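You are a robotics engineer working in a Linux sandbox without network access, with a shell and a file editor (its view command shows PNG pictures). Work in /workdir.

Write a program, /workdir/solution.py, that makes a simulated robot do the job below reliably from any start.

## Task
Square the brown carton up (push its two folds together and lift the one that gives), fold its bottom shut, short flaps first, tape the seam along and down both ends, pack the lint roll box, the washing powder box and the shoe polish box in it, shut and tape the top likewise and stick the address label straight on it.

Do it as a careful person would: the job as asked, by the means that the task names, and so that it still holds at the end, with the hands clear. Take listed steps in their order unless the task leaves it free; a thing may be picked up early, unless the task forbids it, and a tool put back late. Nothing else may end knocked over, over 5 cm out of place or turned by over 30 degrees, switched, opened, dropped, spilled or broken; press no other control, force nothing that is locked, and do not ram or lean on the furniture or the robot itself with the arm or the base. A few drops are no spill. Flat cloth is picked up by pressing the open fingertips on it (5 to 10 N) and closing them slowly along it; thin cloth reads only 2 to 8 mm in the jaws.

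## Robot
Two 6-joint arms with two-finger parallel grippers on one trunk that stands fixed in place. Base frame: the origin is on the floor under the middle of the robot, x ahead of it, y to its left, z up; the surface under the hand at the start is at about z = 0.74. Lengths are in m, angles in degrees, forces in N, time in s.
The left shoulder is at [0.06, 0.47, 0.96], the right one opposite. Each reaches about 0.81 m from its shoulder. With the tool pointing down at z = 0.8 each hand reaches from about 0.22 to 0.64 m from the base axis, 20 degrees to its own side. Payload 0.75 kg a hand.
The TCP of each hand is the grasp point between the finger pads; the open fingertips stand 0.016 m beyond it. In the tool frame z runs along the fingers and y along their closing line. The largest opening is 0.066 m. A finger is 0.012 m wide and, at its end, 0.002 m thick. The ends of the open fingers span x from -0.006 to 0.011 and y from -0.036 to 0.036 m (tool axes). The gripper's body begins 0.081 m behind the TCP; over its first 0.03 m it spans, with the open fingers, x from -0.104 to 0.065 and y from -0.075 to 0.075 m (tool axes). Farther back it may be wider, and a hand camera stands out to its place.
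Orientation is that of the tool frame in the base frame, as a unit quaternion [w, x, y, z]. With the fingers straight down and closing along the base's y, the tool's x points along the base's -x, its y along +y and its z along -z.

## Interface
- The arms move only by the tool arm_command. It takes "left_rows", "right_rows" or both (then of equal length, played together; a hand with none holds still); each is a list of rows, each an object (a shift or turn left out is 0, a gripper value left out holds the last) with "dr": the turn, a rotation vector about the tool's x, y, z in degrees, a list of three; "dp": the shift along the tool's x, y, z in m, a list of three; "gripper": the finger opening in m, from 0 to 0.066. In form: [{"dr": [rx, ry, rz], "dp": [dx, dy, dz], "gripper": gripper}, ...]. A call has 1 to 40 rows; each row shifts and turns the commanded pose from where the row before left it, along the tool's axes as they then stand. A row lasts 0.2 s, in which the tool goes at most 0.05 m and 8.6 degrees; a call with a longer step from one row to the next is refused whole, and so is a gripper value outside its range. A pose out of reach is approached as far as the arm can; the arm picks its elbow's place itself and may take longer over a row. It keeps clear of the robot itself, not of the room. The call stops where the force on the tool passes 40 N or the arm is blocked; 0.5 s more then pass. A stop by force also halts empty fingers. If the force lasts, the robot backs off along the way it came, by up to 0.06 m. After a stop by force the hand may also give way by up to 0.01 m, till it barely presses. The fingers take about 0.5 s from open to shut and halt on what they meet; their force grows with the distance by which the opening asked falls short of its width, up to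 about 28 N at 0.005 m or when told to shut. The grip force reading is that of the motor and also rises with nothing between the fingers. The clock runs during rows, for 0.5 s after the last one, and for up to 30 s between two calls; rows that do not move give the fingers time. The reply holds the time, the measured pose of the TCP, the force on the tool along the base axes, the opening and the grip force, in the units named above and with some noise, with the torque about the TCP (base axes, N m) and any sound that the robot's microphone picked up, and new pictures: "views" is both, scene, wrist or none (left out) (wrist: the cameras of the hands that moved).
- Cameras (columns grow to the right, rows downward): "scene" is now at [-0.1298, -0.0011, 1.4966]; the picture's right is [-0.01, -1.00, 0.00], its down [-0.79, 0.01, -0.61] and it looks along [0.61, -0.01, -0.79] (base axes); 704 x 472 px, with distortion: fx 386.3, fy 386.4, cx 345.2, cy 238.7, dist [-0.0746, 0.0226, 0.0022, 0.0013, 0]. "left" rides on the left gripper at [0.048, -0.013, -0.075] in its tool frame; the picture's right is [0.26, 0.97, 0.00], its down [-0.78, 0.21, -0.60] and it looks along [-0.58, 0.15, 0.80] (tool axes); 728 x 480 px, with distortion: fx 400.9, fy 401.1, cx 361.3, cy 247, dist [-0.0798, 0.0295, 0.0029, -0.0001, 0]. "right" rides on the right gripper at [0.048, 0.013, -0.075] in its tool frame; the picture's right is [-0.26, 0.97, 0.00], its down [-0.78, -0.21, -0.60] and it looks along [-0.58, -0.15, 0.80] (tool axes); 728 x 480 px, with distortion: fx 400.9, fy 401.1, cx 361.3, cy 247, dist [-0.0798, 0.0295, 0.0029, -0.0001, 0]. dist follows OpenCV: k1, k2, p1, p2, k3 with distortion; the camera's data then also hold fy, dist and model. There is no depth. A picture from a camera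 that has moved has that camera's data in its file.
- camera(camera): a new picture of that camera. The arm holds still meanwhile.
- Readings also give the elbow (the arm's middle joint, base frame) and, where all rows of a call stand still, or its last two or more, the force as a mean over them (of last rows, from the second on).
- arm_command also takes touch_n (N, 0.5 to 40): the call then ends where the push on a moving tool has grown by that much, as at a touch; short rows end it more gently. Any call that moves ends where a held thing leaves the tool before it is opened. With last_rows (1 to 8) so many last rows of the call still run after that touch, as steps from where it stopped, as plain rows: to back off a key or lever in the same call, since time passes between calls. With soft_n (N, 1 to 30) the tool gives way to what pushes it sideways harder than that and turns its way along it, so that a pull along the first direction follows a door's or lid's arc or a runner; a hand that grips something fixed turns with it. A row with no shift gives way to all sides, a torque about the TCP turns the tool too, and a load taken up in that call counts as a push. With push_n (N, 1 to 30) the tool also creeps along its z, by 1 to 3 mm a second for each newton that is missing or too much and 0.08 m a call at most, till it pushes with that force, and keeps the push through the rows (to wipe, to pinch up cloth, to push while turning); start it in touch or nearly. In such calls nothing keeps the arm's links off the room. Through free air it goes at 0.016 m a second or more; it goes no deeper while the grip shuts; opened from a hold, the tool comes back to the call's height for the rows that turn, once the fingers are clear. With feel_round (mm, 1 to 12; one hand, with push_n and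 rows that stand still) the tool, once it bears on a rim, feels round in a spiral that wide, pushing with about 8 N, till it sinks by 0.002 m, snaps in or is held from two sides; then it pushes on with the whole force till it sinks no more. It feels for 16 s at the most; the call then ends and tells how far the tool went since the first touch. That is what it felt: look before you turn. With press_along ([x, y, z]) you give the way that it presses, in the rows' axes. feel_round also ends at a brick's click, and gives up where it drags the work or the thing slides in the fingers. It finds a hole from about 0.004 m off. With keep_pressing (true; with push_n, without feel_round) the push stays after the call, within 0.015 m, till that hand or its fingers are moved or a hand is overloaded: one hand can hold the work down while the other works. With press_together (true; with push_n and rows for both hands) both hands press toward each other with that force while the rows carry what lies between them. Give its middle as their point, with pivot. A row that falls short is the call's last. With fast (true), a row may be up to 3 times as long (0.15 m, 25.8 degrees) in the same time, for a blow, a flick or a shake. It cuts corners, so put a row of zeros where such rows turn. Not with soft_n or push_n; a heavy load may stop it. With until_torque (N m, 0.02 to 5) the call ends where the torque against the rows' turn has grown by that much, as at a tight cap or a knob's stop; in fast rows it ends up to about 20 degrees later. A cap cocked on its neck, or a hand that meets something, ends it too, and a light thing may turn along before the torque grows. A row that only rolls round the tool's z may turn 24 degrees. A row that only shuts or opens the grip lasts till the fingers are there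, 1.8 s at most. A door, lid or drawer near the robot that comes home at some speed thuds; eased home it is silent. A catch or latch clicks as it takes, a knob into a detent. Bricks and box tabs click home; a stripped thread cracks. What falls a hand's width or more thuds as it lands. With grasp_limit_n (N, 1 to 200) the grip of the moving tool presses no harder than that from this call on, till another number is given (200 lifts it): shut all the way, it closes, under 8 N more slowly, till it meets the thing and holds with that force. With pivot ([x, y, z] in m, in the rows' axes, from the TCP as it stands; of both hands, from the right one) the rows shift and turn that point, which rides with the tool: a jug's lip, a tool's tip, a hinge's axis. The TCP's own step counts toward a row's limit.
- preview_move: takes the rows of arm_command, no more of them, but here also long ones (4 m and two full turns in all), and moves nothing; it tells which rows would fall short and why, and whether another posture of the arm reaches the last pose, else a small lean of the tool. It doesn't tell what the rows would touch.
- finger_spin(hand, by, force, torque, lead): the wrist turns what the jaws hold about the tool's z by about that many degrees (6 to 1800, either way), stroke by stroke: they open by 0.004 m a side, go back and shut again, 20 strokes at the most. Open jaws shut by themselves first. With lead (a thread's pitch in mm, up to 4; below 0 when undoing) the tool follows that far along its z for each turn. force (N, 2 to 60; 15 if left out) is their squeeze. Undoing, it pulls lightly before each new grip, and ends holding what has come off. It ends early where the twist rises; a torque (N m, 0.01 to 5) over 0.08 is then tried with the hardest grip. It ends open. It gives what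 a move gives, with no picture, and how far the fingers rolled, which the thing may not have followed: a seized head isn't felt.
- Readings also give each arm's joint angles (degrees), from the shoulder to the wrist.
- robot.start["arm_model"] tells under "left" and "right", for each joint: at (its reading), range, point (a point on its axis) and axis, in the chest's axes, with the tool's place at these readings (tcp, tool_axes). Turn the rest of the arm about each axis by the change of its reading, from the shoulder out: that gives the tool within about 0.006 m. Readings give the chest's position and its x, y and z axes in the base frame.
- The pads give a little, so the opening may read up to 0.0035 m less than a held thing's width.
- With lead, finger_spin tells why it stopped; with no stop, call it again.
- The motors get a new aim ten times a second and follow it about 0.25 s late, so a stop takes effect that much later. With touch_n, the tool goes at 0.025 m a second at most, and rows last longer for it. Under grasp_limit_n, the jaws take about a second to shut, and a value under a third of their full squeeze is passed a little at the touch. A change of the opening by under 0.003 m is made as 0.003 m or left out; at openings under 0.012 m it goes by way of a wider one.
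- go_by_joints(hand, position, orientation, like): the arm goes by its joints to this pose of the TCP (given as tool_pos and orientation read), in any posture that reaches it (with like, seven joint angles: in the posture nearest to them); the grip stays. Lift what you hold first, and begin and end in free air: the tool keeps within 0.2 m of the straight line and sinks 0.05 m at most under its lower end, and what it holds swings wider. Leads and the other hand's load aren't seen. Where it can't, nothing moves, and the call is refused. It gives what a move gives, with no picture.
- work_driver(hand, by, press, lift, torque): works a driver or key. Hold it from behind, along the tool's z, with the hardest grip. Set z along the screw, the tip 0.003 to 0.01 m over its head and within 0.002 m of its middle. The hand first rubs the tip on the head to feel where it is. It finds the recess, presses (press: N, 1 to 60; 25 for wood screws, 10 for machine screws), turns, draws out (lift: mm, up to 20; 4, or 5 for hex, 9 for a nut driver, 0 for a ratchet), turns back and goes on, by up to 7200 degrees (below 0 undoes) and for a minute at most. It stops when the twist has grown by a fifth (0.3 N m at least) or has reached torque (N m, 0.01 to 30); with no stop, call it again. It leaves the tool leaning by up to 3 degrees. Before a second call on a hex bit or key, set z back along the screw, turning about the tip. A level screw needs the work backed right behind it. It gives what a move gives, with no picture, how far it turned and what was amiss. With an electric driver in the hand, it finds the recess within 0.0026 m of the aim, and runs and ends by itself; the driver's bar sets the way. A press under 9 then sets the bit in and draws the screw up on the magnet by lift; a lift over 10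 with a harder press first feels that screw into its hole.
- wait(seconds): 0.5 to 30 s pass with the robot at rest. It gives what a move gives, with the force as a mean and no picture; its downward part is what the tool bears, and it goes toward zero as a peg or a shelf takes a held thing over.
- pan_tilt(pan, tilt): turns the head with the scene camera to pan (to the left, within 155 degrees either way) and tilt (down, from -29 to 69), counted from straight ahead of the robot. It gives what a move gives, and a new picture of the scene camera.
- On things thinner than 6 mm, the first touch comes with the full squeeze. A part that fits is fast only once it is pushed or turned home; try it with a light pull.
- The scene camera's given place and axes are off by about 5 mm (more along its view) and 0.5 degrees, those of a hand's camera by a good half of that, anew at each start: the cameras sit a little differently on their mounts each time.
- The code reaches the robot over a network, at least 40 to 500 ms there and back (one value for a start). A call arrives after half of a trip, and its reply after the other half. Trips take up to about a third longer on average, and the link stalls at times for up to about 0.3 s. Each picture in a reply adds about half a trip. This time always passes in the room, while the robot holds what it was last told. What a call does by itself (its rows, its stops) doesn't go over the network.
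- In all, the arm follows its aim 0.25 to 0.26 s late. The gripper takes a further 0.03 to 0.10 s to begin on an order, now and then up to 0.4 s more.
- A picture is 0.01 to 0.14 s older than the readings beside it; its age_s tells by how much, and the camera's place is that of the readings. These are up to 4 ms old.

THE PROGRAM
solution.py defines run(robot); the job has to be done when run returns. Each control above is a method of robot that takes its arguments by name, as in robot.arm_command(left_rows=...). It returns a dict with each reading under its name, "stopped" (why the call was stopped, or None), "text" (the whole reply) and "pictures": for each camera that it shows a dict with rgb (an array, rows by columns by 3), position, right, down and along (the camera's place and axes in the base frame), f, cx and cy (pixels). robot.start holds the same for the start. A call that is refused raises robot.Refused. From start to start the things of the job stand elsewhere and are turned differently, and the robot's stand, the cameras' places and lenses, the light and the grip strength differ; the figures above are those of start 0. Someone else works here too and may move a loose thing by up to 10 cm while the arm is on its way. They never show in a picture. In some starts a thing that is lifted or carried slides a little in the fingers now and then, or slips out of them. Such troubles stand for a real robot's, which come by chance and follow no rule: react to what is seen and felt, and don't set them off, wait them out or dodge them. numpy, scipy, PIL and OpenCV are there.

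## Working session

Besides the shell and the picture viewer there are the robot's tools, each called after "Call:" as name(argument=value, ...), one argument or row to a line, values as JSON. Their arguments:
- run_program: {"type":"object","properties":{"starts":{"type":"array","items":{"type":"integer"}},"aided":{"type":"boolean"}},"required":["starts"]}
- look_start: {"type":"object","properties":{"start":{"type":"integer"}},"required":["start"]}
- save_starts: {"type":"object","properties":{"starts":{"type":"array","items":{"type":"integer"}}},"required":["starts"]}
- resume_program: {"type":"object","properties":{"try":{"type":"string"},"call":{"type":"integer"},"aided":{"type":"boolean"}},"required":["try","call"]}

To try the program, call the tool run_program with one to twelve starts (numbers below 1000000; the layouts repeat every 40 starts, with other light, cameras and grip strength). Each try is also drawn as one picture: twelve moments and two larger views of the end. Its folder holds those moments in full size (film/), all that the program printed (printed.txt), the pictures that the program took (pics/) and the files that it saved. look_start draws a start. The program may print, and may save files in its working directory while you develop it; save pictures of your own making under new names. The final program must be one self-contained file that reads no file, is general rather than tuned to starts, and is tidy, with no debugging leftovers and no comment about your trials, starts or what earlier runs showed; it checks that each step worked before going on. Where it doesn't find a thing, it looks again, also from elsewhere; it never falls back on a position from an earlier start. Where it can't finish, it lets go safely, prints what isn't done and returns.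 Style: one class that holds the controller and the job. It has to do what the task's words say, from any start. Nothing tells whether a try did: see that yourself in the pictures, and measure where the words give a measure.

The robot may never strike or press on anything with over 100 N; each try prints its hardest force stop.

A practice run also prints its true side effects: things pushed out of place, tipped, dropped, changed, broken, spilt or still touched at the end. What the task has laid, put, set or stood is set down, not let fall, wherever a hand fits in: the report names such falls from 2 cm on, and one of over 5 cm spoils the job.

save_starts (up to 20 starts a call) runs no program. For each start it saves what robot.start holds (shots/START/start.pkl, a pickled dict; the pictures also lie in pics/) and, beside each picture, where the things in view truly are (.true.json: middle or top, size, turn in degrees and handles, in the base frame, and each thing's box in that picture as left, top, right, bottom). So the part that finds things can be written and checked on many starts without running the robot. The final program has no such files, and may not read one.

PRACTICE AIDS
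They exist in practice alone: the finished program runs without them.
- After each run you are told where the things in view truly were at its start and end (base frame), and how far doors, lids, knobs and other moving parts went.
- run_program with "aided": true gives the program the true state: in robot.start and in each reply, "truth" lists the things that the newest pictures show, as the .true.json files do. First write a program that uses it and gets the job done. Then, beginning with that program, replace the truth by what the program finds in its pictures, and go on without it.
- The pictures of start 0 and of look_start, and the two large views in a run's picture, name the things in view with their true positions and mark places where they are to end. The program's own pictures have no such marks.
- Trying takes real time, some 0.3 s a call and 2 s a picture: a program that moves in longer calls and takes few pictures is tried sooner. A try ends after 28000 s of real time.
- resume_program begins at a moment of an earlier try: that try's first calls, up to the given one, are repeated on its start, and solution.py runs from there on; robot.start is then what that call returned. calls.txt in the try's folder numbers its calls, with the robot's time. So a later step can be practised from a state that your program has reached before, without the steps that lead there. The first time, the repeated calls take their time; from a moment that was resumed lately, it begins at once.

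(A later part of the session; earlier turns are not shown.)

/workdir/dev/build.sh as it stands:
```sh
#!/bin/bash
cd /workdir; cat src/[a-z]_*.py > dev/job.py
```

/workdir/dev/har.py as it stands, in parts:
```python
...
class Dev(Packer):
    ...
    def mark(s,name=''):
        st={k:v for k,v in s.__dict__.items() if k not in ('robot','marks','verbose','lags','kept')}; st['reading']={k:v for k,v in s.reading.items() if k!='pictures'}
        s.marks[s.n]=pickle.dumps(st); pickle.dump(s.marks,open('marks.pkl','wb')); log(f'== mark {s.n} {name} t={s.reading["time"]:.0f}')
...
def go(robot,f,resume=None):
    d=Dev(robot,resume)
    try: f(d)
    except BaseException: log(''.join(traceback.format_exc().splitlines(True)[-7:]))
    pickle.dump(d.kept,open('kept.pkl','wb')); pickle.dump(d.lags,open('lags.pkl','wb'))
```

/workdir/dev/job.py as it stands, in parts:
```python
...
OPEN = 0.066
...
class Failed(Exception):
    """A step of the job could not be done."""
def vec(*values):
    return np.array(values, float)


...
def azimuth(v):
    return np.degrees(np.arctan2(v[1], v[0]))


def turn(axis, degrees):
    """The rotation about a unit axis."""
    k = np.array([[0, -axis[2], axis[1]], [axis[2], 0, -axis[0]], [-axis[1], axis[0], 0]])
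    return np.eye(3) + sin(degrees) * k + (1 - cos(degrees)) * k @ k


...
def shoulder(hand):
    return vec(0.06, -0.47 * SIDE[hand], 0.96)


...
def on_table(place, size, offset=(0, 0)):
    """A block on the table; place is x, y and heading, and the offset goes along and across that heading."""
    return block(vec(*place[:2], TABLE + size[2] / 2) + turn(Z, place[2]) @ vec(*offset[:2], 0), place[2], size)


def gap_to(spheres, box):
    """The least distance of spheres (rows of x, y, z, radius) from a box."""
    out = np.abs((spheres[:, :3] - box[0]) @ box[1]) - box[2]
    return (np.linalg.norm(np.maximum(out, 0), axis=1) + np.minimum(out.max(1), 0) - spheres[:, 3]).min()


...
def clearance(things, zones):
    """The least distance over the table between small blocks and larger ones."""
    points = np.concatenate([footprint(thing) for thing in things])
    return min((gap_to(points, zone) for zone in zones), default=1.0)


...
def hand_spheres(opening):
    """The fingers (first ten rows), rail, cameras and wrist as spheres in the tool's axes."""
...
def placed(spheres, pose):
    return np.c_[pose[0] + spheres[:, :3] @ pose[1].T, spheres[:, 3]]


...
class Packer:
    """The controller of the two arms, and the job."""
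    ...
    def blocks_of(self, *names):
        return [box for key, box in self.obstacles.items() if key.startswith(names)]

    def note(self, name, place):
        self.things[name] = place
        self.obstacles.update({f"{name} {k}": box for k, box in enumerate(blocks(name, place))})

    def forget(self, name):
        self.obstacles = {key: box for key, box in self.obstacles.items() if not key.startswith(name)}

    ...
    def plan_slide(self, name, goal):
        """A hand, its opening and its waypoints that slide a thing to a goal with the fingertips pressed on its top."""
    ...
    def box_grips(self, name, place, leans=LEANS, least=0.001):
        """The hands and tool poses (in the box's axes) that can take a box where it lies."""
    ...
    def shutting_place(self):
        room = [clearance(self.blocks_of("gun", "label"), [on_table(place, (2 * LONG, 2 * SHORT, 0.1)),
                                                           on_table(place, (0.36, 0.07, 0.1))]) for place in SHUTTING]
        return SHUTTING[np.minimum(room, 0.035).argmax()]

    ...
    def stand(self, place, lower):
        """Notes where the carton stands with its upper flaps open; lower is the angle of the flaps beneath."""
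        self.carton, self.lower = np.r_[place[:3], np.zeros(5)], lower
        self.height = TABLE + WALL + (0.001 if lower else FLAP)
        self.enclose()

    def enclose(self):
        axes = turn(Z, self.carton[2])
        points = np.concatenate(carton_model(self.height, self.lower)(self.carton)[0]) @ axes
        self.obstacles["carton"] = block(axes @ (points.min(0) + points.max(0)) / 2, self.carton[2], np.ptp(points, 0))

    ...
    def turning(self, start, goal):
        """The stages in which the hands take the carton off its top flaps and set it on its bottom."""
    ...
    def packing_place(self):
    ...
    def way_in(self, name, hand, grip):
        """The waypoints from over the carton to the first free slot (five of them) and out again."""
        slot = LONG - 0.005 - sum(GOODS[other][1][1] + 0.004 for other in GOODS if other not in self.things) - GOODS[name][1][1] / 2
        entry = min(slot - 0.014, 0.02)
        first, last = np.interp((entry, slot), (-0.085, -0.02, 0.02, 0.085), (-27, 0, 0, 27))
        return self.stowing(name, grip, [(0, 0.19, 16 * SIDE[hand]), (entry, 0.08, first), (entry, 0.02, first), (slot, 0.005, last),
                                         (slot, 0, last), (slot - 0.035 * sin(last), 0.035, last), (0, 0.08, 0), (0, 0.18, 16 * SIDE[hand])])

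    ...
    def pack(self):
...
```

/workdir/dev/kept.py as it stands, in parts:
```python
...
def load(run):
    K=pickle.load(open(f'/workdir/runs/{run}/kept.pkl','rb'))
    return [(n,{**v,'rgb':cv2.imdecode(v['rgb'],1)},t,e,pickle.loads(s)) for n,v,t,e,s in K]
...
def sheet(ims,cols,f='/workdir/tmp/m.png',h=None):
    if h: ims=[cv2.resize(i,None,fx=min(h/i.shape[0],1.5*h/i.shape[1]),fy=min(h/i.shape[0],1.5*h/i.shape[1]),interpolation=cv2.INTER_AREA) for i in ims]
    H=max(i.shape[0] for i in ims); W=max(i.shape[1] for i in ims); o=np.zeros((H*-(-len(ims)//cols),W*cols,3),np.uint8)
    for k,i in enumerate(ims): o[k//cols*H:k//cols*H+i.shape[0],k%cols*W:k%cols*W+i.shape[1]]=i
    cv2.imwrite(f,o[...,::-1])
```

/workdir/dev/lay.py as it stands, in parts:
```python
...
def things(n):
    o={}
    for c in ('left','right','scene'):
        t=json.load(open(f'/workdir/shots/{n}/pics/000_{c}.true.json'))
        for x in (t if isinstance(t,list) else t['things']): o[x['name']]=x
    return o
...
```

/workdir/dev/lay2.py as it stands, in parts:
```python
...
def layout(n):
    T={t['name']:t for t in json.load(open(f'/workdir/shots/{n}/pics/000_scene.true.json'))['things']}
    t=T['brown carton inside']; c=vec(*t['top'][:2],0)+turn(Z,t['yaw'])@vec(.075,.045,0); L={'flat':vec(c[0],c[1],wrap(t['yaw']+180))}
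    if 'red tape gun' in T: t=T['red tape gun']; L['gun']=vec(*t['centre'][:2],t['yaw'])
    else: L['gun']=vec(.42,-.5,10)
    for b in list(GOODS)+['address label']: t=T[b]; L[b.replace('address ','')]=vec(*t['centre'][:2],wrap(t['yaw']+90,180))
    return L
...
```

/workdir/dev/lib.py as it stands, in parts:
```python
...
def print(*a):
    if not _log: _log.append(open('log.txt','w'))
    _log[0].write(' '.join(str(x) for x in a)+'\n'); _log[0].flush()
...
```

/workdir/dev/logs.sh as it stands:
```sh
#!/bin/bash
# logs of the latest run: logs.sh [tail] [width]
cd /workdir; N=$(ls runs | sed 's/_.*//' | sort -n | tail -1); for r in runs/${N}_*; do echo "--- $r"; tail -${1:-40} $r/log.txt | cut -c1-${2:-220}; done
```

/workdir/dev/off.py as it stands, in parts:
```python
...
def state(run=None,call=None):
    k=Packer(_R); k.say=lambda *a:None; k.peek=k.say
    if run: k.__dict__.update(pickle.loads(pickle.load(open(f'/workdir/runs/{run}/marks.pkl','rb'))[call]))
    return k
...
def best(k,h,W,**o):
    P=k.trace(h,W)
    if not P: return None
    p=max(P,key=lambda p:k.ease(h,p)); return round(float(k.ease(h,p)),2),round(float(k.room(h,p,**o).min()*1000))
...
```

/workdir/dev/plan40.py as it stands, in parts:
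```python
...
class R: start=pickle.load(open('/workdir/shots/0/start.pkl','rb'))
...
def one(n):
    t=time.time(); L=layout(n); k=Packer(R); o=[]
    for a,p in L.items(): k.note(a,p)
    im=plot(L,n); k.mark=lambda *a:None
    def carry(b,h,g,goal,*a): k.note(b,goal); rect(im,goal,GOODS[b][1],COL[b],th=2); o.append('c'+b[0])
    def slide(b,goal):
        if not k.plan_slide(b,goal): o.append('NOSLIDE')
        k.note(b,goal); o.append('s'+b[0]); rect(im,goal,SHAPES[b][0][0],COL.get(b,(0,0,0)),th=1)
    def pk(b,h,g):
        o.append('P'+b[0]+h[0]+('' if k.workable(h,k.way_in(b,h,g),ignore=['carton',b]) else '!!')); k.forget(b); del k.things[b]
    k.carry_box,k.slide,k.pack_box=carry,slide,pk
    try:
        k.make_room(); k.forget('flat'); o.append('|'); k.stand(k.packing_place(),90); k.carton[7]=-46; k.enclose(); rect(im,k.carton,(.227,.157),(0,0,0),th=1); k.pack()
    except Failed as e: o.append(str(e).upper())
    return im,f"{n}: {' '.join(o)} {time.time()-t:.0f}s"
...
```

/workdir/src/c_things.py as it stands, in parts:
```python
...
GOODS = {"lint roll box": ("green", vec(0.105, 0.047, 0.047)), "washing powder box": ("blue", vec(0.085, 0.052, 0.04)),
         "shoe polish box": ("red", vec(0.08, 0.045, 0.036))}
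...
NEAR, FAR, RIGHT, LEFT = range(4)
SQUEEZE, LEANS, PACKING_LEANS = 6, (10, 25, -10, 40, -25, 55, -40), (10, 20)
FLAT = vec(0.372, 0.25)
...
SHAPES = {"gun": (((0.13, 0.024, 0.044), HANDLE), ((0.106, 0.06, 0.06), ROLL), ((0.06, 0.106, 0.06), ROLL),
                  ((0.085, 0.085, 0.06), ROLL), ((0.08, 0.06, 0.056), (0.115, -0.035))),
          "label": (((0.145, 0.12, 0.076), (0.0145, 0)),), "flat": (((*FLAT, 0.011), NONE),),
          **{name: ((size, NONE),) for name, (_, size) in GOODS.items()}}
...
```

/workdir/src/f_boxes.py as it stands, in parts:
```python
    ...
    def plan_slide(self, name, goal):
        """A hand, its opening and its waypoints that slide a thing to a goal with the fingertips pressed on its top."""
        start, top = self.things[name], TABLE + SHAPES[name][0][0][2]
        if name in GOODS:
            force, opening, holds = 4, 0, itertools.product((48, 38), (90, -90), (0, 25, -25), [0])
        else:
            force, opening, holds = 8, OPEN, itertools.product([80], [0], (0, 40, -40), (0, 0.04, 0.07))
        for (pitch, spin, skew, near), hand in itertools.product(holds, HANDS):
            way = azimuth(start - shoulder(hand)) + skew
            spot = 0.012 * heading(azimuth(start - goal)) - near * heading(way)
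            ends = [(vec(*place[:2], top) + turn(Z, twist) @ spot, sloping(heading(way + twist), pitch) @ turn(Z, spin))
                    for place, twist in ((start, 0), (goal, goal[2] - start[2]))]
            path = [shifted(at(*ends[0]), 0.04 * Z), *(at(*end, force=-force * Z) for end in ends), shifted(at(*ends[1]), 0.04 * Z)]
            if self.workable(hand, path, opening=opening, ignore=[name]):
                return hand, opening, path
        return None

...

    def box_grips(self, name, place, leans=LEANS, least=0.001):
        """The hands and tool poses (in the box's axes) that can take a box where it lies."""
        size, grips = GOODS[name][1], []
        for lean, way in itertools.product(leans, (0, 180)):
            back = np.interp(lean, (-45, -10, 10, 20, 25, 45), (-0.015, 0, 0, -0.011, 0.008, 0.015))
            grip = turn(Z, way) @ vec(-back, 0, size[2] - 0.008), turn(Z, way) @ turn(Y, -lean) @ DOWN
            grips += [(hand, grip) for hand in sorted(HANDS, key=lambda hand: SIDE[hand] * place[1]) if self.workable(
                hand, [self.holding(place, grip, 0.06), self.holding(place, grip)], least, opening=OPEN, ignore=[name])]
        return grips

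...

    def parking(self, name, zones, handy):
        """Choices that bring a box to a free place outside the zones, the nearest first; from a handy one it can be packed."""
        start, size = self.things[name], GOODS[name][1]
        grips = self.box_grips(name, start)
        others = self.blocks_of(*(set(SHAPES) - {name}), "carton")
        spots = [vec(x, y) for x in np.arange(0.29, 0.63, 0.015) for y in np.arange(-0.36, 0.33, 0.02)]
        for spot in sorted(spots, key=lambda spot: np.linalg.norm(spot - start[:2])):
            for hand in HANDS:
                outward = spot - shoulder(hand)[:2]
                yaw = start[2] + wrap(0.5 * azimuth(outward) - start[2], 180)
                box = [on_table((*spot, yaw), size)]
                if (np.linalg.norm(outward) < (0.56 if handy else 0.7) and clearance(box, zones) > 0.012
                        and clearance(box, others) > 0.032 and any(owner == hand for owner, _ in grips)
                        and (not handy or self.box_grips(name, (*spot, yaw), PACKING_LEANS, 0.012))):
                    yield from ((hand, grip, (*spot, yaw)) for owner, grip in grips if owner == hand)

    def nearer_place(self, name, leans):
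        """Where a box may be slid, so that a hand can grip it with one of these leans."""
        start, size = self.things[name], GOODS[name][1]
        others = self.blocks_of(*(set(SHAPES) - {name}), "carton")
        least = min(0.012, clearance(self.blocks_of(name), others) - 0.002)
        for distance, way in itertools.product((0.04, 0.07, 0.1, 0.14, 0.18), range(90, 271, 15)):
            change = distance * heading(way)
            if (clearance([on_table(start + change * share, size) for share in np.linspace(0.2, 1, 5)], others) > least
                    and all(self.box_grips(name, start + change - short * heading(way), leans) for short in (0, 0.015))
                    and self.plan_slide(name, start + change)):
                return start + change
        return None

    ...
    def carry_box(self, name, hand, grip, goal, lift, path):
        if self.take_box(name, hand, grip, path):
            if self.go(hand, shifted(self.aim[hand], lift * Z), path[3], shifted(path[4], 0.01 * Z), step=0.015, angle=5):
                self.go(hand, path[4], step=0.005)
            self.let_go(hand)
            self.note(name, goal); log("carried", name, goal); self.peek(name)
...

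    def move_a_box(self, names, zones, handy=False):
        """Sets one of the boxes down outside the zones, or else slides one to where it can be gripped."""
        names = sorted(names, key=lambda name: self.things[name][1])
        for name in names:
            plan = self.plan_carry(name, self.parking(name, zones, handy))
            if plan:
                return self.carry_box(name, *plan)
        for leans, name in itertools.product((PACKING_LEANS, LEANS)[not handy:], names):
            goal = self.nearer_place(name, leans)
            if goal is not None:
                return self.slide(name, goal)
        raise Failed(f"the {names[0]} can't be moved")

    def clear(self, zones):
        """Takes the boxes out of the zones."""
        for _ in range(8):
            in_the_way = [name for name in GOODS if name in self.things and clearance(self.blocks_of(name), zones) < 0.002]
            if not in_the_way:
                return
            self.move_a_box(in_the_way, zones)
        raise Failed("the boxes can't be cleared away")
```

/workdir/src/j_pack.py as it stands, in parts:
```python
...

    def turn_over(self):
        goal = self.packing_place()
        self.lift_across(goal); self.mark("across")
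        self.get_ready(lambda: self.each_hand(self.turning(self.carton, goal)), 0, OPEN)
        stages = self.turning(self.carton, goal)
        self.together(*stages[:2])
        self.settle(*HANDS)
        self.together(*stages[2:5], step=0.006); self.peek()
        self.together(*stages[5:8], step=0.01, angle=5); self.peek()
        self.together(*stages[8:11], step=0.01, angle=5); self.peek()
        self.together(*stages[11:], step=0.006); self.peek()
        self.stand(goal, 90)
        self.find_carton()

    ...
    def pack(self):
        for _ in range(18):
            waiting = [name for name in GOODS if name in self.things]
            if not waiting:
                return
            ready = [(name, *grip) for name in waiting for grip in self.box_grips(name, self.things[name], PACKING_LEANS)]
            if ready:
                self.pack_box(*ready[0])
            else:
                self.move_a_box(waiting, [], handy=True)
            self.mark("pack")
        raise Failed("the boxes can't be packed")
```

Call:
resume_program(
  try="119_start0",
  call=396,
  aided=true,
)

```text
start 0: the program ran to its end; ended at 689 s after 0 calls; force stops 0; side effects: none; picture: runs/121_start0/film.png
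truly, at the start (base frame, m): brown carton middle [0.405, 0.005, 0.742], turned -90.0 degrees; lint roll box middle [0.595, 0.079, 0.763], turned 138.0 degrees; brown carton inside top [0.36, 0.005, 0.818], turned -90.0 degrees; washing powder box middle [0.629, -0.098, 0.76], turned 10.0 degrees; shoe polish box middle [0.6, -0.205, 0.758], turned -177.0 degrees; address label middle [0.55, 0.22, 0.815], turned -90.0 degrees; brown carton back bottom flap middle [0.316, -0.145, 0.751], turned to 0.0 degrees (shut 90.0, open 0.0); brown carton back wall middle [0.405, -0.145, 0.751], turned to 178.0 degrees (shut 90.0, open 0.0); brown carton left bottom flap middle [0.32, 0.04, 0.748], turned to 0.0 degrees (shut 90.0, open 0.0); brown carton front bottom flap middle [0.316, 0.005, 0.742], turned to 0.0 degrees (shut 90.0, open 0.0); brown carton back top flap middle [0.494, -0.145, 0.751], turned to 0.0 degrees (shut 90.0, open 0.0); brown carton left wall middle [0.405, 0.04, 0.748], turned to 2.0 degrees (shut 90.0, open 0.0); brown carton left top flap middle [0.49, 0.04, 0.748], turned to 0.0 degrees (shut 90.0, open 0.0); brown carton front top flap middle [0.494, 0.005, 0.742], turned to 0.0 degrees (shut 90.0, open 0.0); label feeder middle [0.576, 0.22, 0.777], turned -90.0 degrees; red tape gun middle [0.444, -0.403, 0.769], turned 5.0 degrees
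truly, at the end (base frame, m): brown carton middle [0.419, 0.002, 0.792], turned -89.0 degrees; lint roll box middle [0.595, 0.079, 0.763], turned 138.0 degrees; washing powder box middle [0.629, -0.098, 0.76], turned 10.0 degrees; shoe polish box middle [0.6, -0.205, 0.758], turned -177.0 degrees; address label middle [0.55, 0.22, 0.815], turned -90.0 degrees; red tape gun middle [0.439, -0.412, 0.769], turned 2.0 degrees; twin castor middle [0.555, 0.558, 0.784], turned -90.0 degrees; twin castor middle [0.555, 0.482, 0.784], turned -90.0 degrees; twin castor middle [0.635, 0.558, 0.784], turned -90.0 degrees; twin castor middle [0.635, 0.482, 0.784], turned -90.0 degrees; castor block middle [0.595, 0.53, 0.753], turned -90.0 degrees
truly, parts that move: brown carton back bottom flap turns from 90 (shut) to 0 (open) degrees: 0 at the start, 0 to 0 on the way, 0 at the end; brown carton back wall turns from 90 (shut) to 0 (open) degrees: 178 at the start, 178 to 178 on the way, 178 at the end; brown carton left bottom flap turns from 90 (shut) to 0 (open) degrees: 0 at the start, 0 to 0 on the way, 0 at the end; brown carton front bottom flap turns from 90 (shut) to 0 (open) degrees: 0 at the start, 0 to 0 on the way, 0 at the end; brown carton back top flap turns from 90 (shut) to 0 (open) degrees: 0 at the start, 0 to 0 on the way, 0 at the end; brown carton left wall turns from 90 (shut) to 0 (open) degrees: 2 at the start, 2 to 2 on the way, 2 at the end; brown carton left top flap turns from 90 (shut) to 0 (open) degrees: 0 at the start, 0 to 0 on the way, 0 at the end; brown carton front top flap turns from 90 (shut) to 0 (open) degrees: 0 at the start, 0 to 0 on the way, 0 at the end
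```

```bash
cd /workdir && dev/logs.sh 70 170 | sed -E 's/ [lrfK]B=(89|90|91)//g; s/ lw=(89|90|91)//'
```

```text
--- runs/121_start0
         ~^^^
  File "solution.py", line 5, in f
    d.slide(n,d.things[n]+(0,0,-50)); d.mark('tw')
    ~~~~~~~^^^^^^^^^^^^^^^^^^^^^^^^^
  File "/workdir/dev/job.py", line 1037, in slide
    raise Failed(f"the {name} is out of reach")
job.Failed: the lint roll box is out of reach
```

```bash
cd /workdir && cat > tmp/p3.py <<'EOF'
import sys; sys.path.insert(0,'/workdir/dev')
from plan40 import *
def one(n):
    L=layout(n); k=Packer(R); o=[]
    for a,p in L.items(): k.note(a,p)
    s={b:bool(k.box_grips(b,L[b])) for b in GOODS}
    k.forget('flat'); k.stand(k.packing_place(),90); k.carton[7]=-46; k.enclose()
    for b in GOODS:
        if k.box_grips(b,L[b]): continue
        ok=[t for t in range(-90,90,15) if k.box_grips(b,L[b]+(0,0,t),(10,25,33,40,48,55))]
        o.append(f"{b[0]}{'' if s[b] else '*'}({L[b][0]:.2f},{L[b][1]:.2f}) {len(ok)}:{min(ok,key=abs,default=None)}")
    return f"{n}: "+' '.join(o)
print('; '.join(Pool(2).map(one,range(40),1)))
EOF
OMP_NUM_THREADS=1 python tmp/p3.py
```

```text
0: l*(0.59,0.08) 6:-45 w*(0.63,-0.10) 5:-30; 1: l*(0.62,-0.06) 3:60 w*(0.63,-0.17) 7:30; 2: l(0.53,0.09) 3:-60 w(0.55,-0.06) 4:45; 3: l(0.51,0.03) 1:30 w*(0.57,-0.11) 6:-45; 4: l(0.34,0.14) 7:-45 w(0.52,-0.09) 1:-30; 5: l(0.39,0.10) 0:None w(0.52,-0.08) 2:60; 6: l*(0.60,0.06) 4:45; 7: ; 8: l*(0.62,0.04) 3:-45 s*(0.66,-0.25) 8:30; 9: l(0.55,0.12) 6:-15 w(0.55,0.04) 1:-75; 10: l(0.51,0.05) 0:None; 11: l*(0.61,0.09) 6:-45 s(0.57,-0.09) 3:30; 12: w(0.60,-0.02) 2:15; 13: l*(0.59,0.09) 6:15 w(0.56,-0.05) 2:-75; 14: l*(0.61,0.04) 0:None w(0.53,-0.09) 1:15; 15: l(0.58,-0.01) 0:None; 16: l(0.40,0.07) 0:None; 17: l(0.46,0.09) 0:None; 18: l(0.57,0.04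) 2:75 w(0.58,-0.10) 5:15; 19: l(0.55,0.04) 1:-45; 20: l*(0.62,0.14) 7:15 w(0.58,-0.04) 5:45; 21: l(0.54,-0.02) 0:None; 22: l*(0.55,-0.02) 0:None w*(0.60,-0.14) 8:-15; 23: w(0.58,0.07) 5:-30 s(0.54,-0.06) 2:45; 24: l*(0.59,0.09) 7:-45 w(0.56,-0.07) 3:-60; 25: s*(0.60,0.04) 2:60; 26: w(0.53,-0.03) 1:15; 27: l*(0.62,-0.05) 3:-30; 28: w*(0.56,-0.06) 2:-15; 29: l(0.41,0.16) 0:None; 30: l*(0.60,0.16) 4:15 s(0.57,-0.03) 2:75; 31: w(0.59,0.01) 2:15; 32: l*(0.63,-0.08) 5:45; 33: w(0.53,0.05) 1:-60; 34: l(0.53,0.05) 1:-30 w*(0.57,-0.09) 3:-30; 35: w*(0.60,-0.04) 3:-30; 36: ; 37: ; 38: w(0.57,-0.04) 2:-60; 39: l(0.52,-0.11) 4:-45
```

```bash
cd /workdir && python - <<'EOF'
p='/workdir/src/f_boxes.py'; s=open(p).read()
a=s.index("    def parking"); b=s.index("    def nearer_place")
s=s[:a]+'''    def parking(self, name, zones, handy):
        """Choices that bring a box to a free place outside the zones, the nearest first; from a handy one it can be packed."""
        start, size = self.things[name], GOODS[name][1]
        grips = self.box_grips(name, start)
        others = self.blocks_of(*(set(SHAPES) - {name}), "carton", "other work")
        spots = [vec(x, y) for x in np.arange(0.275, 0.66, 0.015) for y in np.arange(-0.36, 0.37, 0.02)]
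        spots.sort(key=lambda spot: np.linalg.norm(spot - start[:2]) + (abs(spot[1]) < 0.13))
        for spot, hand, twist in itertools.product(spots, {hand: None for hand, _ in grips}, (0, 40, -40)):
            outward = spot - shoulder(hand)[:2]
            goal = vec(*spot, 0.7 * azimuth(outward) + twist)
            box = [on_table(goal, size)]
            if (np.linalg.norm(outward) < (0.6 if handy else 0.7) and clearance(box, zones) > 0.012 and clearance(box, others) > 0.025
                    and (not handy or self.box_grips(name, goal, PACKING_LEANS, 0.008, zones))):
                yield from ((hand, grip, goal + 180 * Z * (grip[1][0, 0] > 0)) for owner, grip in grips if owner == hand)

'''+s[b:]
s=s.replace("least=0.001):","least=0.001, zones=()):").replace("least, opening=OPEN, ignore=[name])]","least, opening=OPEN, ignore=[name], extra=zones)]")
s=s.replace("itertools.product((48, 38), (90, -90)","itertools.product((54, 47, 38), (90, -90)")
s=s.replace('''        """Sets one of the boxes down outside the zones, or else slides one to where it can be gripped."""''','''        """Sets one of the boxes down outside the zones, or else slides one to where it can be gripped; false if neither works."""''')
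s=s.replace('''                return self.carry_box(name, *plan)
''','''                self.carry_box(name, *plan)
                return True
''').replace('''            goal = self.nearer_place(name, leans)
            if goal is not None:
                return self.slide(name, goal)
        raise Failed(f"the {names[0]} can't be moved")
''','''            goal = self.nearer_place(name, leans)
            if goal is not None:
                self.slide(name, goal)
                return True
        return False
''').replace('''            self.move_a_box(in_the_way, zones)
''','''            if not self.move_a_box(in_the_way, zones):
                break
''')
open(p,'w').write(s)
p='/workdir/src/j_pack.py'; s=open(p).read()
s=s.replace('''            else:
                self.move_a_box(waiting, [], handy=True)
''','''            elif not self.move_a_box(waiting, [], handy=True):
                break
''')
s=s.replace('''    def turn_over(self):
        goal = self.packing_place()
''','''    def fetch_boxes(self, place):
        """Takes away the boxes that would hinder turning the carton at a place, or be out of reach behind it."""
        zones = [on_table(place, (0.24, 0.225, 0.18), (0, -0.028)), on_table(place, (0.24, 0.27, 0.01)),
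                 on_table(place, (0.21, 0.17, 0.01), (-0.215, -0.01))]
        for _ in range(8):
            names = [name for name in GOODS if clearance(self.blocks_of(name), zones) < 0.002 or
                     self.things[name][1] > place[1] - 0.08 and not self.box_grips(name, self.things[name], LEANS, 0.006, zones)]
            if not self.move_a_box(names, zones, handy=True):
                break
        self.clear(zones)

    def turn_over(self):
        goal = self.packing_place()
        self.fetch_boxes(goal); self.mark("fetched")
''')
open(p,'w').write(s)
p='/workdir/src/c_things.py'; s=open(p).read()
s=s.replace("(10, 25, -10, 40, -25, 55, -40)","(10, 25, -10, 33, 40, -25, 48, 55, -40)")
open(p,'w').write(s)
p='/workdir/dev/plan40.py'; s=open(p).read()
s=s.replace("o.append('|'); k.stand(","o.append('|'); k.stand(k.shutting_place(),0); k.carton[4:]=90; k.enclose(); k.fetch_boxes(k.packing_place()); o.append('|'); k.stand(")
open(p,'w').write(s)
EOF
dev/build.sh; cd dev; OMP_NUM_THREADS=1 timeout 570 python plan40.py | sed 's/THE BOXES CAN.T BE/!!/g'
```

```text
0: | sl cl | Pll Psr sw Pwr 5s; 1: sf | sl cl | Pll!! Psr sw Pwr 7s; 2: cs sf | cl sw cw | Pll Pwl Psr 10s; 3: cs sf | sl sl cl | Pll!! Psr sw Pwr 14s; 4: cs cw sf | cs cl | Pll!! Pwr Psr 7s; 5: cs cw sf | cl | Pll Pwr Psr 7s; 6: sf | sl cl | Pll cs Psr cw Pwr 7s; 7: cw | sl sl sl cl | Pll Pwr Psr 6s; 8: sf | sl cl | Pll cw Pwr ss Psr 7s; 9: cs sf | cw cl | Pll Pwl Psr 9s; 10: cw cl sf sf | | Pwr Psr cl Pll 6s; 11: sf | sl | Pll Pwl Psr 5s; 12: cs sf | sw sw sw sw cw | Pll Pwl Psr 9s; 13: cs | sw cw sl | Pll Pwl Psr 5s; 14: cs cw | sl cl | Pll!! Pwr Psr 4s; 15: cs cw | cs sl !! CLEARED AWAY 3s; 16: cl sf | | Pll cs Psr cw Pwr 6s; 17: cw cl sf | cl | Pll Pwr cs Psr 5s; 18: cs sf | sl cl | Pll!! Pwr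 Psr 10s; 19: cs sf | cl | Pll Psr cw Pwr 5s; 20: cs sf | cw sl | Pll Pwl Psr 6s; 21: cs cw sf | sl cl | Pll Pwr Psr 7s; 22: cs sf | sl cl | Pll!! Psr sw Pwr 6s; 23: sf | cw ss ss ss cs | Pll Pwl Psl 8s; 24: | sl cl sw cw | Pll Pwl Psr 6s; 25: | ss cs | Pll Pwr Psl 6s; 26: cs | sw cw | Pwl Psr cl Pll 3s; 27: sf | sl sl cl | Pll Psr cw Pwr 18s; 28: cs sf | sw cw | Pll Pwl Psr 12s; 29: cl sf | cl | Pll cs Psr!! cw Pwl 9s; 30: sf | ss cs sl | Pll Pwl Psl 6s; 31: sf | sw cw | Pll Pwl Psr 10s; 32: sf | sl cl | Pll!! Pwr cs Psr 5s; 33: sf | cw | Pll Pwl Psl 7s; 34: cs sf | cl | Pll Psr sw Pwr 9s; 35: | | Pll cs Psr sw Pwr 7s; 36: | | Pll Psr cw Pwr 4s; 37: cs sf | | Pll Psr!! cw Pwl 10s; 38: cs sf | sw sw cw | Pll Pwl Psr 7s; 39: cs cw cl sf | cl | Pll Pwr Psr 5s
```

```bash
cd /workdir && cat > tmp/p4.py <<'EOF'
import sys; sys.path.insert(0,'/workdir/dev')
from plan40 import *
from off import why,best
P=[]
for n in range(40):
    k=Packer(R)
    for a,p in layout(n).items(): k.note(a,p)
    P.append(k.packing_place())
    if n in (1,4,29):
        k.stand(P[-1],90); g=vec(0,0,.039),turn(Y,-10)@DOWN; k.forget(tuple(GOODS)); k.forget('flat')
        print(n,P[-1],[best(k,h,k.way_in('lint roll box',h,g),ignore=['carton'],partner=False) for h in HANDS])
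print(np.unique(np.array(P),axis=0,return_counts=True))
EOF
python tmp/p4.py | tr -s ' \n' ' '; cd dev; python plan40.py 15 12 7 23 27 3
```

```text
1 [ 0.335 -0.04 114. ] [None, (1.0, 23)] 4 [ 0.335 -0.04 114. ] [None, (1.0, 23)] 29 [ 0.335 0.06 84. ] [(1.0, 23), None] (array([[ 0.335, -0.04 , 84. ], [ 0.335, -0.04 , 90. ], [ 0.335, -0.04 , 114. ], [ 0.335, -0.02 , 84. ], [ 0.335, -0.02 , 90. ], [ 0.335, -0.02 , 102. ], [ 0.335, 0. , 84. ], [ 0.335, 0. , 90. ], [ 0.335, 0.02 , 84. ], [ 0.335, 0.02 , 90. ], [ 0.335, 0.02 , 114. ], [ 0.335, 0.04 , 90. ], [ 0.335, 0.04 , 96. ], [ 0.335, 0.06 , 84. ], [ 0.335, 0.06 , 90. ]]), array([ 1, 3, 4, 2, 1, 1, 4, 13, 2, 3, 1, 1, 2, 1, 1])) 15: cs cw | cs sl THE BOXES CAN'T BE CLEARED AWAY 3s; 12: cs sf | sw sw sw sw cw | Pll Pwl Psr 10s; 7: cw | sl sl sl cl | Pll Pwr Psr 3s; 23: sf | cw ss ss ss cs | Pll Pwl Psl 6s; 27: sf | sl sl cl | Pll Psr cw Pwr 18s; 3: cs sf | sl sl cl | Pll!! Psr sw Pwr 9s
```

View /workdir/tmp/m.png

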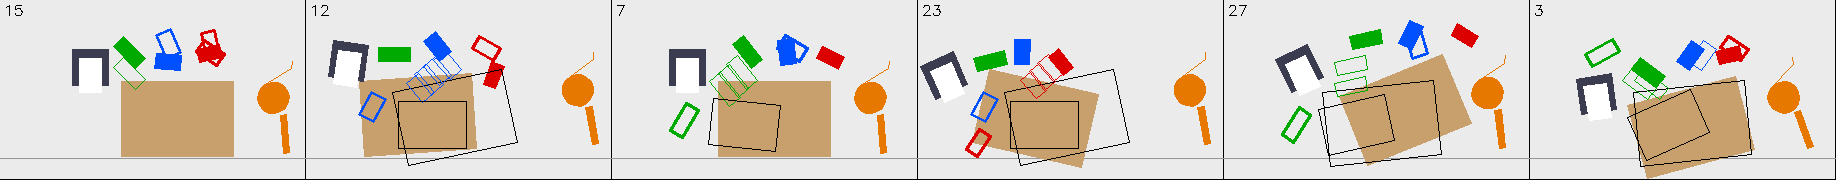

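```bash
cd /workdir && cat > tmp/p4.py <<'EOF'
import sys; sys.path.insert(0,'/workdir/dev')
from plan40 import *
from off import why,best,state
o=[]
for n in range(40):
    k=Packer(R); L=layout(n)
    for a,p in L.items(): k.note(a,p)
    def room(place):
        hands = np.concatenate([placed(hand_spheres(OPEN*(hand=='right')), stage[hand]) for stage in k.turning(place, place) for hand in HANDS])
        return [int(1000*v) for v in (clearance(k.blocks_of('label'), [on_table(place, (2 * LONG, 0.24, 0.1))]), *(min(gap_to(hands, box) for box in k.blocks_of(b)) for b in ('label','gun')))]
    p=max((PACKING+(x,y,a) for x in (0,) for y in (-.025,-.01,0,.015,.03) for a in range(-12,19,6)),key=lambda p:min(room(p)))
    if min(room(p))<20: print(n,L['label'],L['gun'],p[1:],room(p))
k=state('119_start0',396); k.carton[7]=-46; k.enclose(); n='lint roll box'
for t in (-30,-50): print(bool(k.plan_slide(n,k.things[n]+(0,0,t))))
n='washing powder box'
for t in (-30,-50): print(bool(k.plan_slide(n,k.things[n]+(-.02,0,t))))
EOF
python tmp/p4.py
```

```text
1 [  0.43    0.187 -39.   ] [ 0.434 -0.442 -5.   ] [-0.025 78.   ] [20, 9, 51]
2 [ 0.355  0.229 21.   ] [ 0.438 -0.385 -5.   ] [-0.025 78.   ] [57, 9, 19]
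3 [0.412 0.196 9.   ] [ 0.4   -0.445 20.   ] [-0.01 96.  ] [20, 27, 13]
4 [ 0.465  0.137 19.   ] [ 0.373 -0.442 -1.   ] [-0.025 78.   ] [-4, 20, 55]
15 [0.5  0.12 0.  ] [ 0.394 -0.503  5.   ] [ -0.025 108.   ] [8, 113, 58]
18 [ 0.441  0.205 34.   ] [ 0.433 -0.427  4.   ] [-0.025 90.   ] [34, 18, 37]
19 [0.423 0.242 7.   ] [ 0.395 -0.397  0.   ] [ 0.03 90.  ] [31, 18, 24]
21 [0.45 0.17 0.  ] [ 0.344 -0.453  5.   ] [-0.025 84.   ] [26, 22, 15]
32 [  0.433   0.133 -14.   ] [ 0.429 -0.477 17.   ] [-0.025 78.   ] [0, -2, 109]
39 [ 0.442  0.122 30.   ] [  0.474  -0.493 -11.   ] [-0.025 78.   ] [-4, 3, 88]
True
False
True
False
```

```bash
cd /workdir && cat > solution.py <<'EOF'
import sys; sys.path.insert(0,'/workdir/dev')
from har import *
def f(d):
    d.carton[7]=-46; d.enclose(); n='lint roll box'
    for i in range(2): d.slide(n,d.things[n]+(0,0,-30))
    d.mark('tw')
    d.pack()
def run(robot): go(robot,f,('119_start0',396))
EOF
cat > dev/l.sh <<'EOF'
#!/bin/bash
/workdir/dev/logs.sh ${1:-70} ${2:-190} | sed -E 's/ [lrfK]B=(89|90|91)//g; s/ lw=(89|90|91)//; s/  */ /g; s/np.float64//g; s/([0-9]\.[0-9]{3})[0-9]+/\1/g; s/([0-9]{2})\.[0-9]+/\1/g; s/\b0\./\./g; s/, / /g; s/\[ /[/g; s/ t(None|\.0)//g'
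EOF
chmod +x dev/l.sh
```

```text
(no output)
```

Call:
resume_program(
  try="119_start0",
  call=396,
  aided=true,
)

```text
start 0: the program ran to its end; ended at 877 s after 129 calls; force stops 0; side effects: none; picture: runs/122_start0/film.png
truly, at the start (base frame, m): brown carton middle [0.405, 0.005, 0.742], turned -90.0 degrees; lint roll box middle [0.595, 0.079, 0.763], turned 138.0 degrees; brown carton inside top [0.36, 0.005, 0.818], turned -90.0 degrees; washing powder box middle [0.629, -0.098, 0.76], turned 10.0 degrees; shoe polish box middle [0.6, -0.205, 0.758], turned -177.0 degrees; address label middle [0.55, 0.22, 0.815], turned -90.0 degrees; brown carton back bottom flap middle [0.316, -0.145, 0.751], turned to 0.0 degrees (shut 90.0, open 0.0); brown carton back wall middle [0.405, -0.145, 0.751], turned to 178.0 degrees (shut 90.0, open 0.0); brown carton left bottom flap middle [0.32, 0.04, 0.748], turned to 0.0 degrees (shut 90.0, open 0.0); brown carton front bottom flap middle [0.316, 0.005, 0.742], turned to 0.0 degrees (shut 90.0, open 0.0); brown carton back top flap middle [0.494, -0.145, 0.751], turned to 0.0 degrees (shut 90.0, open 0.0); brown carton left wall middle [0.405, 0.04, 0.748], turned to 2.0 degrees (shut 90.0, open 0.0); brown carton left top flap middle [0.49, 0.04, 0.748], turned to 0.0 degrees (shut 90.0, open 0.0); brown carton front top flap middle [0.494, 0.005, 0.742], turned to 0.0 degrees (shut 90.0, open 0.0); label feeder middle [0.576, 0.22, 0.777], turned -90.0 degrees; red tape gun middle [0.444, -0.403, 0.769], turned 5.0 degrees
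truly, at the end (base frame, m): brown carton middle [0.421, 0.011, 0.792], turned -89.0 degrees; lint roll box middle [0.595, 0.079, 0.763], turned 138.0 degrees; brown carton inside top [0.344, 0.009, 0.748], turned -89.0 degrees; washing powder box middle [0.365, 0.031, 0.766], turned -89.0 degrees; shoe polish box middle [0.36, 0.092, 0.765], turned 89.0 degrees; address label middle [0.55, 0.22, 0.815], turned -90.0 degrees; brown carton front top flap middle [0.448, 0.012, 0.869], turned to -46.2 degrees (shut 90.0, open 0.0); brown carton left top flap middle [0.341, 0.121, 0.877], turned to 0.0 degrees (shut 90.0, open 0.0); brown carton right top flap middle [0.347, -0.103, 0.877], turned to 0.0 degrees (shut 90.0, open 0.0); brown carton back top flap middle [0.267, 0.007, 0.881], turned to 0.1 degrees (shut 90.0, open 0.0); red tape gun middle [0.439, -0.412, 0.769], turned 2.0 degrees; brown carton left wall middle [0.341, 0.121, 0.792], turned to 89.6 degrees (shut 90.0, open 0.0); brown carton right wall middle [0.346, -0.103, 0.792], turned to 89.6 degrees (shut 90.0, open 0.0); brown carton front bottom flap middle [0.383, 0.01, 0.742], turned to 90.1 degrees (shut 90.0, open 0.0); label feeder middle [0.576, 0.22, 0.777], turned -90.0 degrees; brown carton back wall middle [0.267, 0.006, 0.792], turned to 90.4 degrees (shut 90.0, open 0.0)
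truly, parts that move: brown carton back bottom flap turns from 90 (shut) to 0 (open) degrees: 0 at the start, 0 to 90.2 on the way, 90.2 at the end; brown carton back wall turns from 90 (shut) to 0 (open) degrees: 178 at the start, 90.4 to 178 on the way, 90.4 at the end; brown carton left bottom flap turns from 90 (shut) to 0 (open) degrees: 0 at the start, 0 to 89.9 on the way, 89.9 at the end; brown carton front bottom flap turns from 90 (shut) to 0 (open) degrees: 0 at the start, 0 to 90.2 on the way, 90.1 at the end; brown carton back top flap turns from 90 (shut) to 0 (open) degrees: 0 at the start, 0 to 0.1 on the way, 0.1 at the end; brown carton left wall turns from 90 (shut) to 0 (open) degrees: 2 at the start, 2 to 89.6 on the way, 89.6 at the end; brown carton left top flap turns from 90 (shut) to 0 (open) degrees: 0 at the start, 0 to 0 on the way, 0 at the end; brown carton front top flap turns from 90 (shut) to 0 (open) degrees: 0 at the start, -46.3 to 0 on the way, -46.2 at the end
```

```bash
cd /workdir && dev/l.sh
```

```text
--- runs/122_start0
refine lint roll box [.592 .082 47] [-.005 .001 .141] .282
refine lint roll box [.594 .085 47] [-.002 .005 .302] .542
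refine lint roll box [.594 .084 47] [-. -.001 -.327] .250
refine lint roll box [.596 .086 47] [.001 .001 -.45 ] .472
== mark 411 tw t=711
refine shoe polish box [.595 -.203 92 ] [-.008 .001 .803] .793
== mark 421 held t=726
stayed [.341 . 91 -.434 3.036 1.253 2.675 -40] .154
#426 T carton:[.419 .002 .792] y-89 t90 fT=-46 rB=94
#428 T box:[.362 .018 .852] y92 t1 carton:[.419 .002 .792] y-89 t90 fT=-46 rB=94
#430 T box:[.359 .072 .778] y92 t27 carton:[.419 .002 .792] y-89 t90 fT=-46 rB=94
#432 T box:[.359 .072 .778] y92 t27 carton:[.419 .002 .792] y-89 t90 fT=-46 rB=94
#435 T box:[.358 .076 .765] y90 t0 carton:[.419 .002 .792] y-89 t90 fT=-46 rB=94
#437 T box:[.358 .075 .765] y91 t0 carton:[.419 .002 .792] y-89 t90 fT=-46 rB=94
packed [.352 .076 .916] .318
.075
== mark 441 pack t=757
refine washing powder box [.626 -.094 100] [-.005 .002 3.379] .388
slid washing powder box [.632 -.097 96] [.535 -.123 96]
#456 T box:[.529 -.115 .76] y10 t0 carton:[.419 .002 .792] y-89 t90 fT=-46 rB=94
refine washing powder box [.535 -.121 100] [.001 .002 3.469] .166
== mark 469 pack t=797
refine washing powder box [.524 -.114 99] [-.003 -. -.342] .749
carried washing powder box [.56 -.14 63]
#486 T box:[.566 -.144 .76] y-27 t0 carton:[.419 .002 .792] y-89 t90 fT=-46 rB=94
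refine washing powder box [.561 -.142 63] [.001 -.002 -.39 ] .782
== mark 489 pack t=827
refine washing powder box [.561 -.142 62] [-. -. -.125] .788
== mark 504 held t=847
stayed [.342 . 91 .095 2.842 1.563 1.903 -33] .136
#509 T carton:[.419 .002 .792] y-89 t90 fT=-46 rB=94
#512 T box:[.365 .018 .852] y-89 t0 carton:[.419 .002 .792] y-89 t90 fT=-46 rB=94
#514 T box:[.364 .03 .776] y-89 t5 carton:[.42 .01 .792] y-89 t90 fT=-46 rB=94
#516 T box:[.365 .03 .774] y-89 t5 carton:[.421 .01 .792] y-89 t90 fT=-46 rB=94
#519 T box:[.365 .031 .766] y-89 t5 carton:[.421 .011 .792] y-89 t90 fT=-46 rB=94
#521 T box:[.365 .031 .766] y-89 t5 carton:[.421 .011 .792] y-89 t90 fT=-46 rB=94
packed [.358 .032 .787] .421
.031
== mark 525 pack t=877
 ~^^^
 File "solution.py" line 7 in f
 d.pack()
 ~~~~~~^^
 File "/workdir/dev/job.py" line 1832 in pack
 raise Failed("the boxes can't be packed")
job.Failed: the boxes can't be packed
```

```bash
cd /workdir && sed -n '/^def likeness/,/^def outline/p;/^def fit/,/^def candidates/p' src/b_see.py && cat > tmp/p5.py <<'EOF'
import sys; sys.path.insert(0,'/workdir/dev')
from off import *
K=load('122_start0'); ims=[cv2.resize(v['rgb'],None,fx=.5,fy=.5,interpolation=cv2.INTER_AREA) for n,v,*_ in K if v['camera']!='scene']; print([(n,v['camera'][0]) for n,v,*_ in K if v['camera']!='scene'])
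sheet([ims[i] for i in (0,4,5,6,7,-1)],3)
EOF
python tmp/p5.py
```

```text
def likeness(view, colour):
    """How much each pixel has a colour, from 0 to 1."""
    a, b, light = np.moveaxis(view["colour"], -1, 0)
    ramps = {"card": lambda: ((a + b + 0.19 * light - 0.04) / 0.06, (0.35 - a + b) / 0.1, (0.6 - a - b) / 0.1),
             "green": lambda: ((-a - 0.14) / 0.12, (b + 0.2) / 0.1),
             "blue": lambda: ((-a - b - 0.5) / 0.15, (-b - 0.25) / 0.1),
             "red": lambda: ((a - 0.2) / 0.15, (a - b - 0.25) / 0.15),
             "orange": lambda: ((b - 0.2) / 0.12, (a - 0.1) / 0.1),
             "gun": lambda: ((a - 0.17) / 0.1, (a + b - 0.3) / 0.15),
             "white": lambda: ((-a - b - 0.12) / 0.1, (light + 0.6) / 0.25, (a + 0.3) / 0.1, (b + 0.42) / 0.1),
             "dark": lambda: ((-light - 0.5) / 0.25, (-a - b - 0.15) / 0.12)}[colour]()
    return np.clip(np.min(ramps, 0), 0, 1).astype(np.float32)


def outline(view, faces):
def fit(views, model, guess, spread, colour, screens=(), scales=(1, 0.5, 0.2, 0.08)):
    """The parameters at which a model's edges lie best on those in the pictures, and how well they do (0 to 1).

    The model gives the faces and the edges of the thing; screens are faces that may hide it."""
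    guess, spread, random = np.array(guess, float), np.array(spread, float), np.random.default_rng(0)
    best, maps, quality = guess, [likeness(view, colour) for view in views], 0.0
    counts = np.ceil(np.linalg.norm(np.diff(model(guess)[1], axis=1)[:, 0], axis=1) / 0.008).astype(int)
    edge = np.repeat(np.arange(len(counts)), counts)
    share = np.concatenate([(np.arange(n) + 0.5) / n for n in counts])[:, None]

    def points(edges):
        return edges[edge, 0] * (1 - share) + edges[edge, 1] * share

    for scale in scales:
        faces, edges = model(best)
        here, moved = points(edges), [points(model(best + 0.01 * s)[1]) for s in np.diag(spread)]
        profiles, slopes, offsets = [], [], np.arange(-40, 40.1, 0.5)
        for view, like in zip(views, maps):
            pixels = project(view, here)
            tangent = project(view, here + 0.01 * (edges[edge, 1] - edges[edge, 0])) - pixels
            tangent /= np.linalg.norm(tangent, axis=1, keepdims=True) + 1e-9
            seen = in_sight(view, here, list(faces) + list(screens))
            if not seen.any():
                continue
            pixels, tangent = pixels[seen], tangent[seen]
            normal = tangent[:, ::-1] * (1, -1)
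            line = pixels[:, None] + offsets[:, None] * normal[:, None]
            shade = sum(sample(view["colour"], line + k * tangent[:, None]) for k in (-1.2, 0, 1.2)) * vec(0.6, 0.6, 0.33)
            jump = np.linalg.norm(np.roll(shade, -2, 1) - np.roll(shade, 2, 1), axis=2)
            mask, has = outline(view, faces), sample(like, line)
            side = sample(mask, pixels + 3 * normal) - sample(mask, pixels - 3 * normal)
            border = sum(np.roll(has, -k, 1) - np.roll(has, k, 1) for k in (1, 2, 4, 6)) / 4
            profiles.append(0.6 * jump / (jump + 0.15) + 0.6 * side[:, None] * border)
            slopes.append(np.stack([((project(view, m[seen]) - pixels) * normal).sum(1) * 100 for m in moved], 1))
        if not profiles:
            return best, 0.0
        profiles, slopes = np.concatenate(profiles).astype(np.float32), np.concatenate(slopes)
        profiles -= np.median(profiles[:, 50:-50], axis=1, keepdims=True)
        profiles[:, :8] = profiles[:, -8:] = 0
        blur = np.clip(0.25 * scale * np.median(np.linalg.norm(slopes, axis=1)), 0.4, 4)
        smooth = cv2.GaussianBlur(profiles, (0, 1), 2 * blur)

        def scores(changes):
            where = np.clip(80 + 2 * changes @ slopes.T, 0, 159.9)
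            low, rows = where.astype(int), np.arange(len(slopes))
            value = smooth[rows, low] + (smooth[rows, low + 1] - smooth[rows, low]) * (where - low)
            return value.mean(1) - 0.001 * (((best - guess) / spread + changes)**2).sum(1)

        change = np.zeros(len(guess))
        for reach in (1, 0.5):
            tries = np.r_[[change], change + random.uniform(-1, 1, (700, len(guess))) * scale * reach]
            change = tries[scores(tries).argmax()]
        for reach, axis in itertools.product((1, 0.3, 0.1), np.eye(len(guess))):
            tries = change + np.linspace(-1, 1, 21)[:, None] * axis * scale * reach
            change = tries[scores(tries).argmax()]
        best, quality = best + change * spread, scores(change[None])[0] * min(1, len(slopes) / (0.25 * len(edge)))
    return best, quality


def from_above(view, colour, z):
    """A grid over the table at height z, 4 mm fine, and how much it has a colour: -0.5 to 0.5, or 0 where hidden."""
    grid = np.stack(np.meshgrid(np.arange(0.08, 0.8, 0.004), np.arange(-0.68, 0.48, 0.004), [z], indexing="ij"), -1)[:, :, 0]
    seen = in_sight(view, grid.reshape(-1, 3)).reshape(grid.shape[:2])
    return grid, (sample(cv2.blur(likeness(view, colour), (2, 2)), project(view, grid)) - 0.5) * seen


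def candidates(view, colour, z, size, yaws, count=2, rim=0.02):
[(400, 'l'), (402, 'l'), (407, 'l'), (409, 'l'), (415, 'r'), (438, 'r'), (445, 'r'), (457, 'r'), (466, 'l'), (469, 'l'), (473, 'r'), (487, 'r'), (492, 'r'), (522, 'r')]
```

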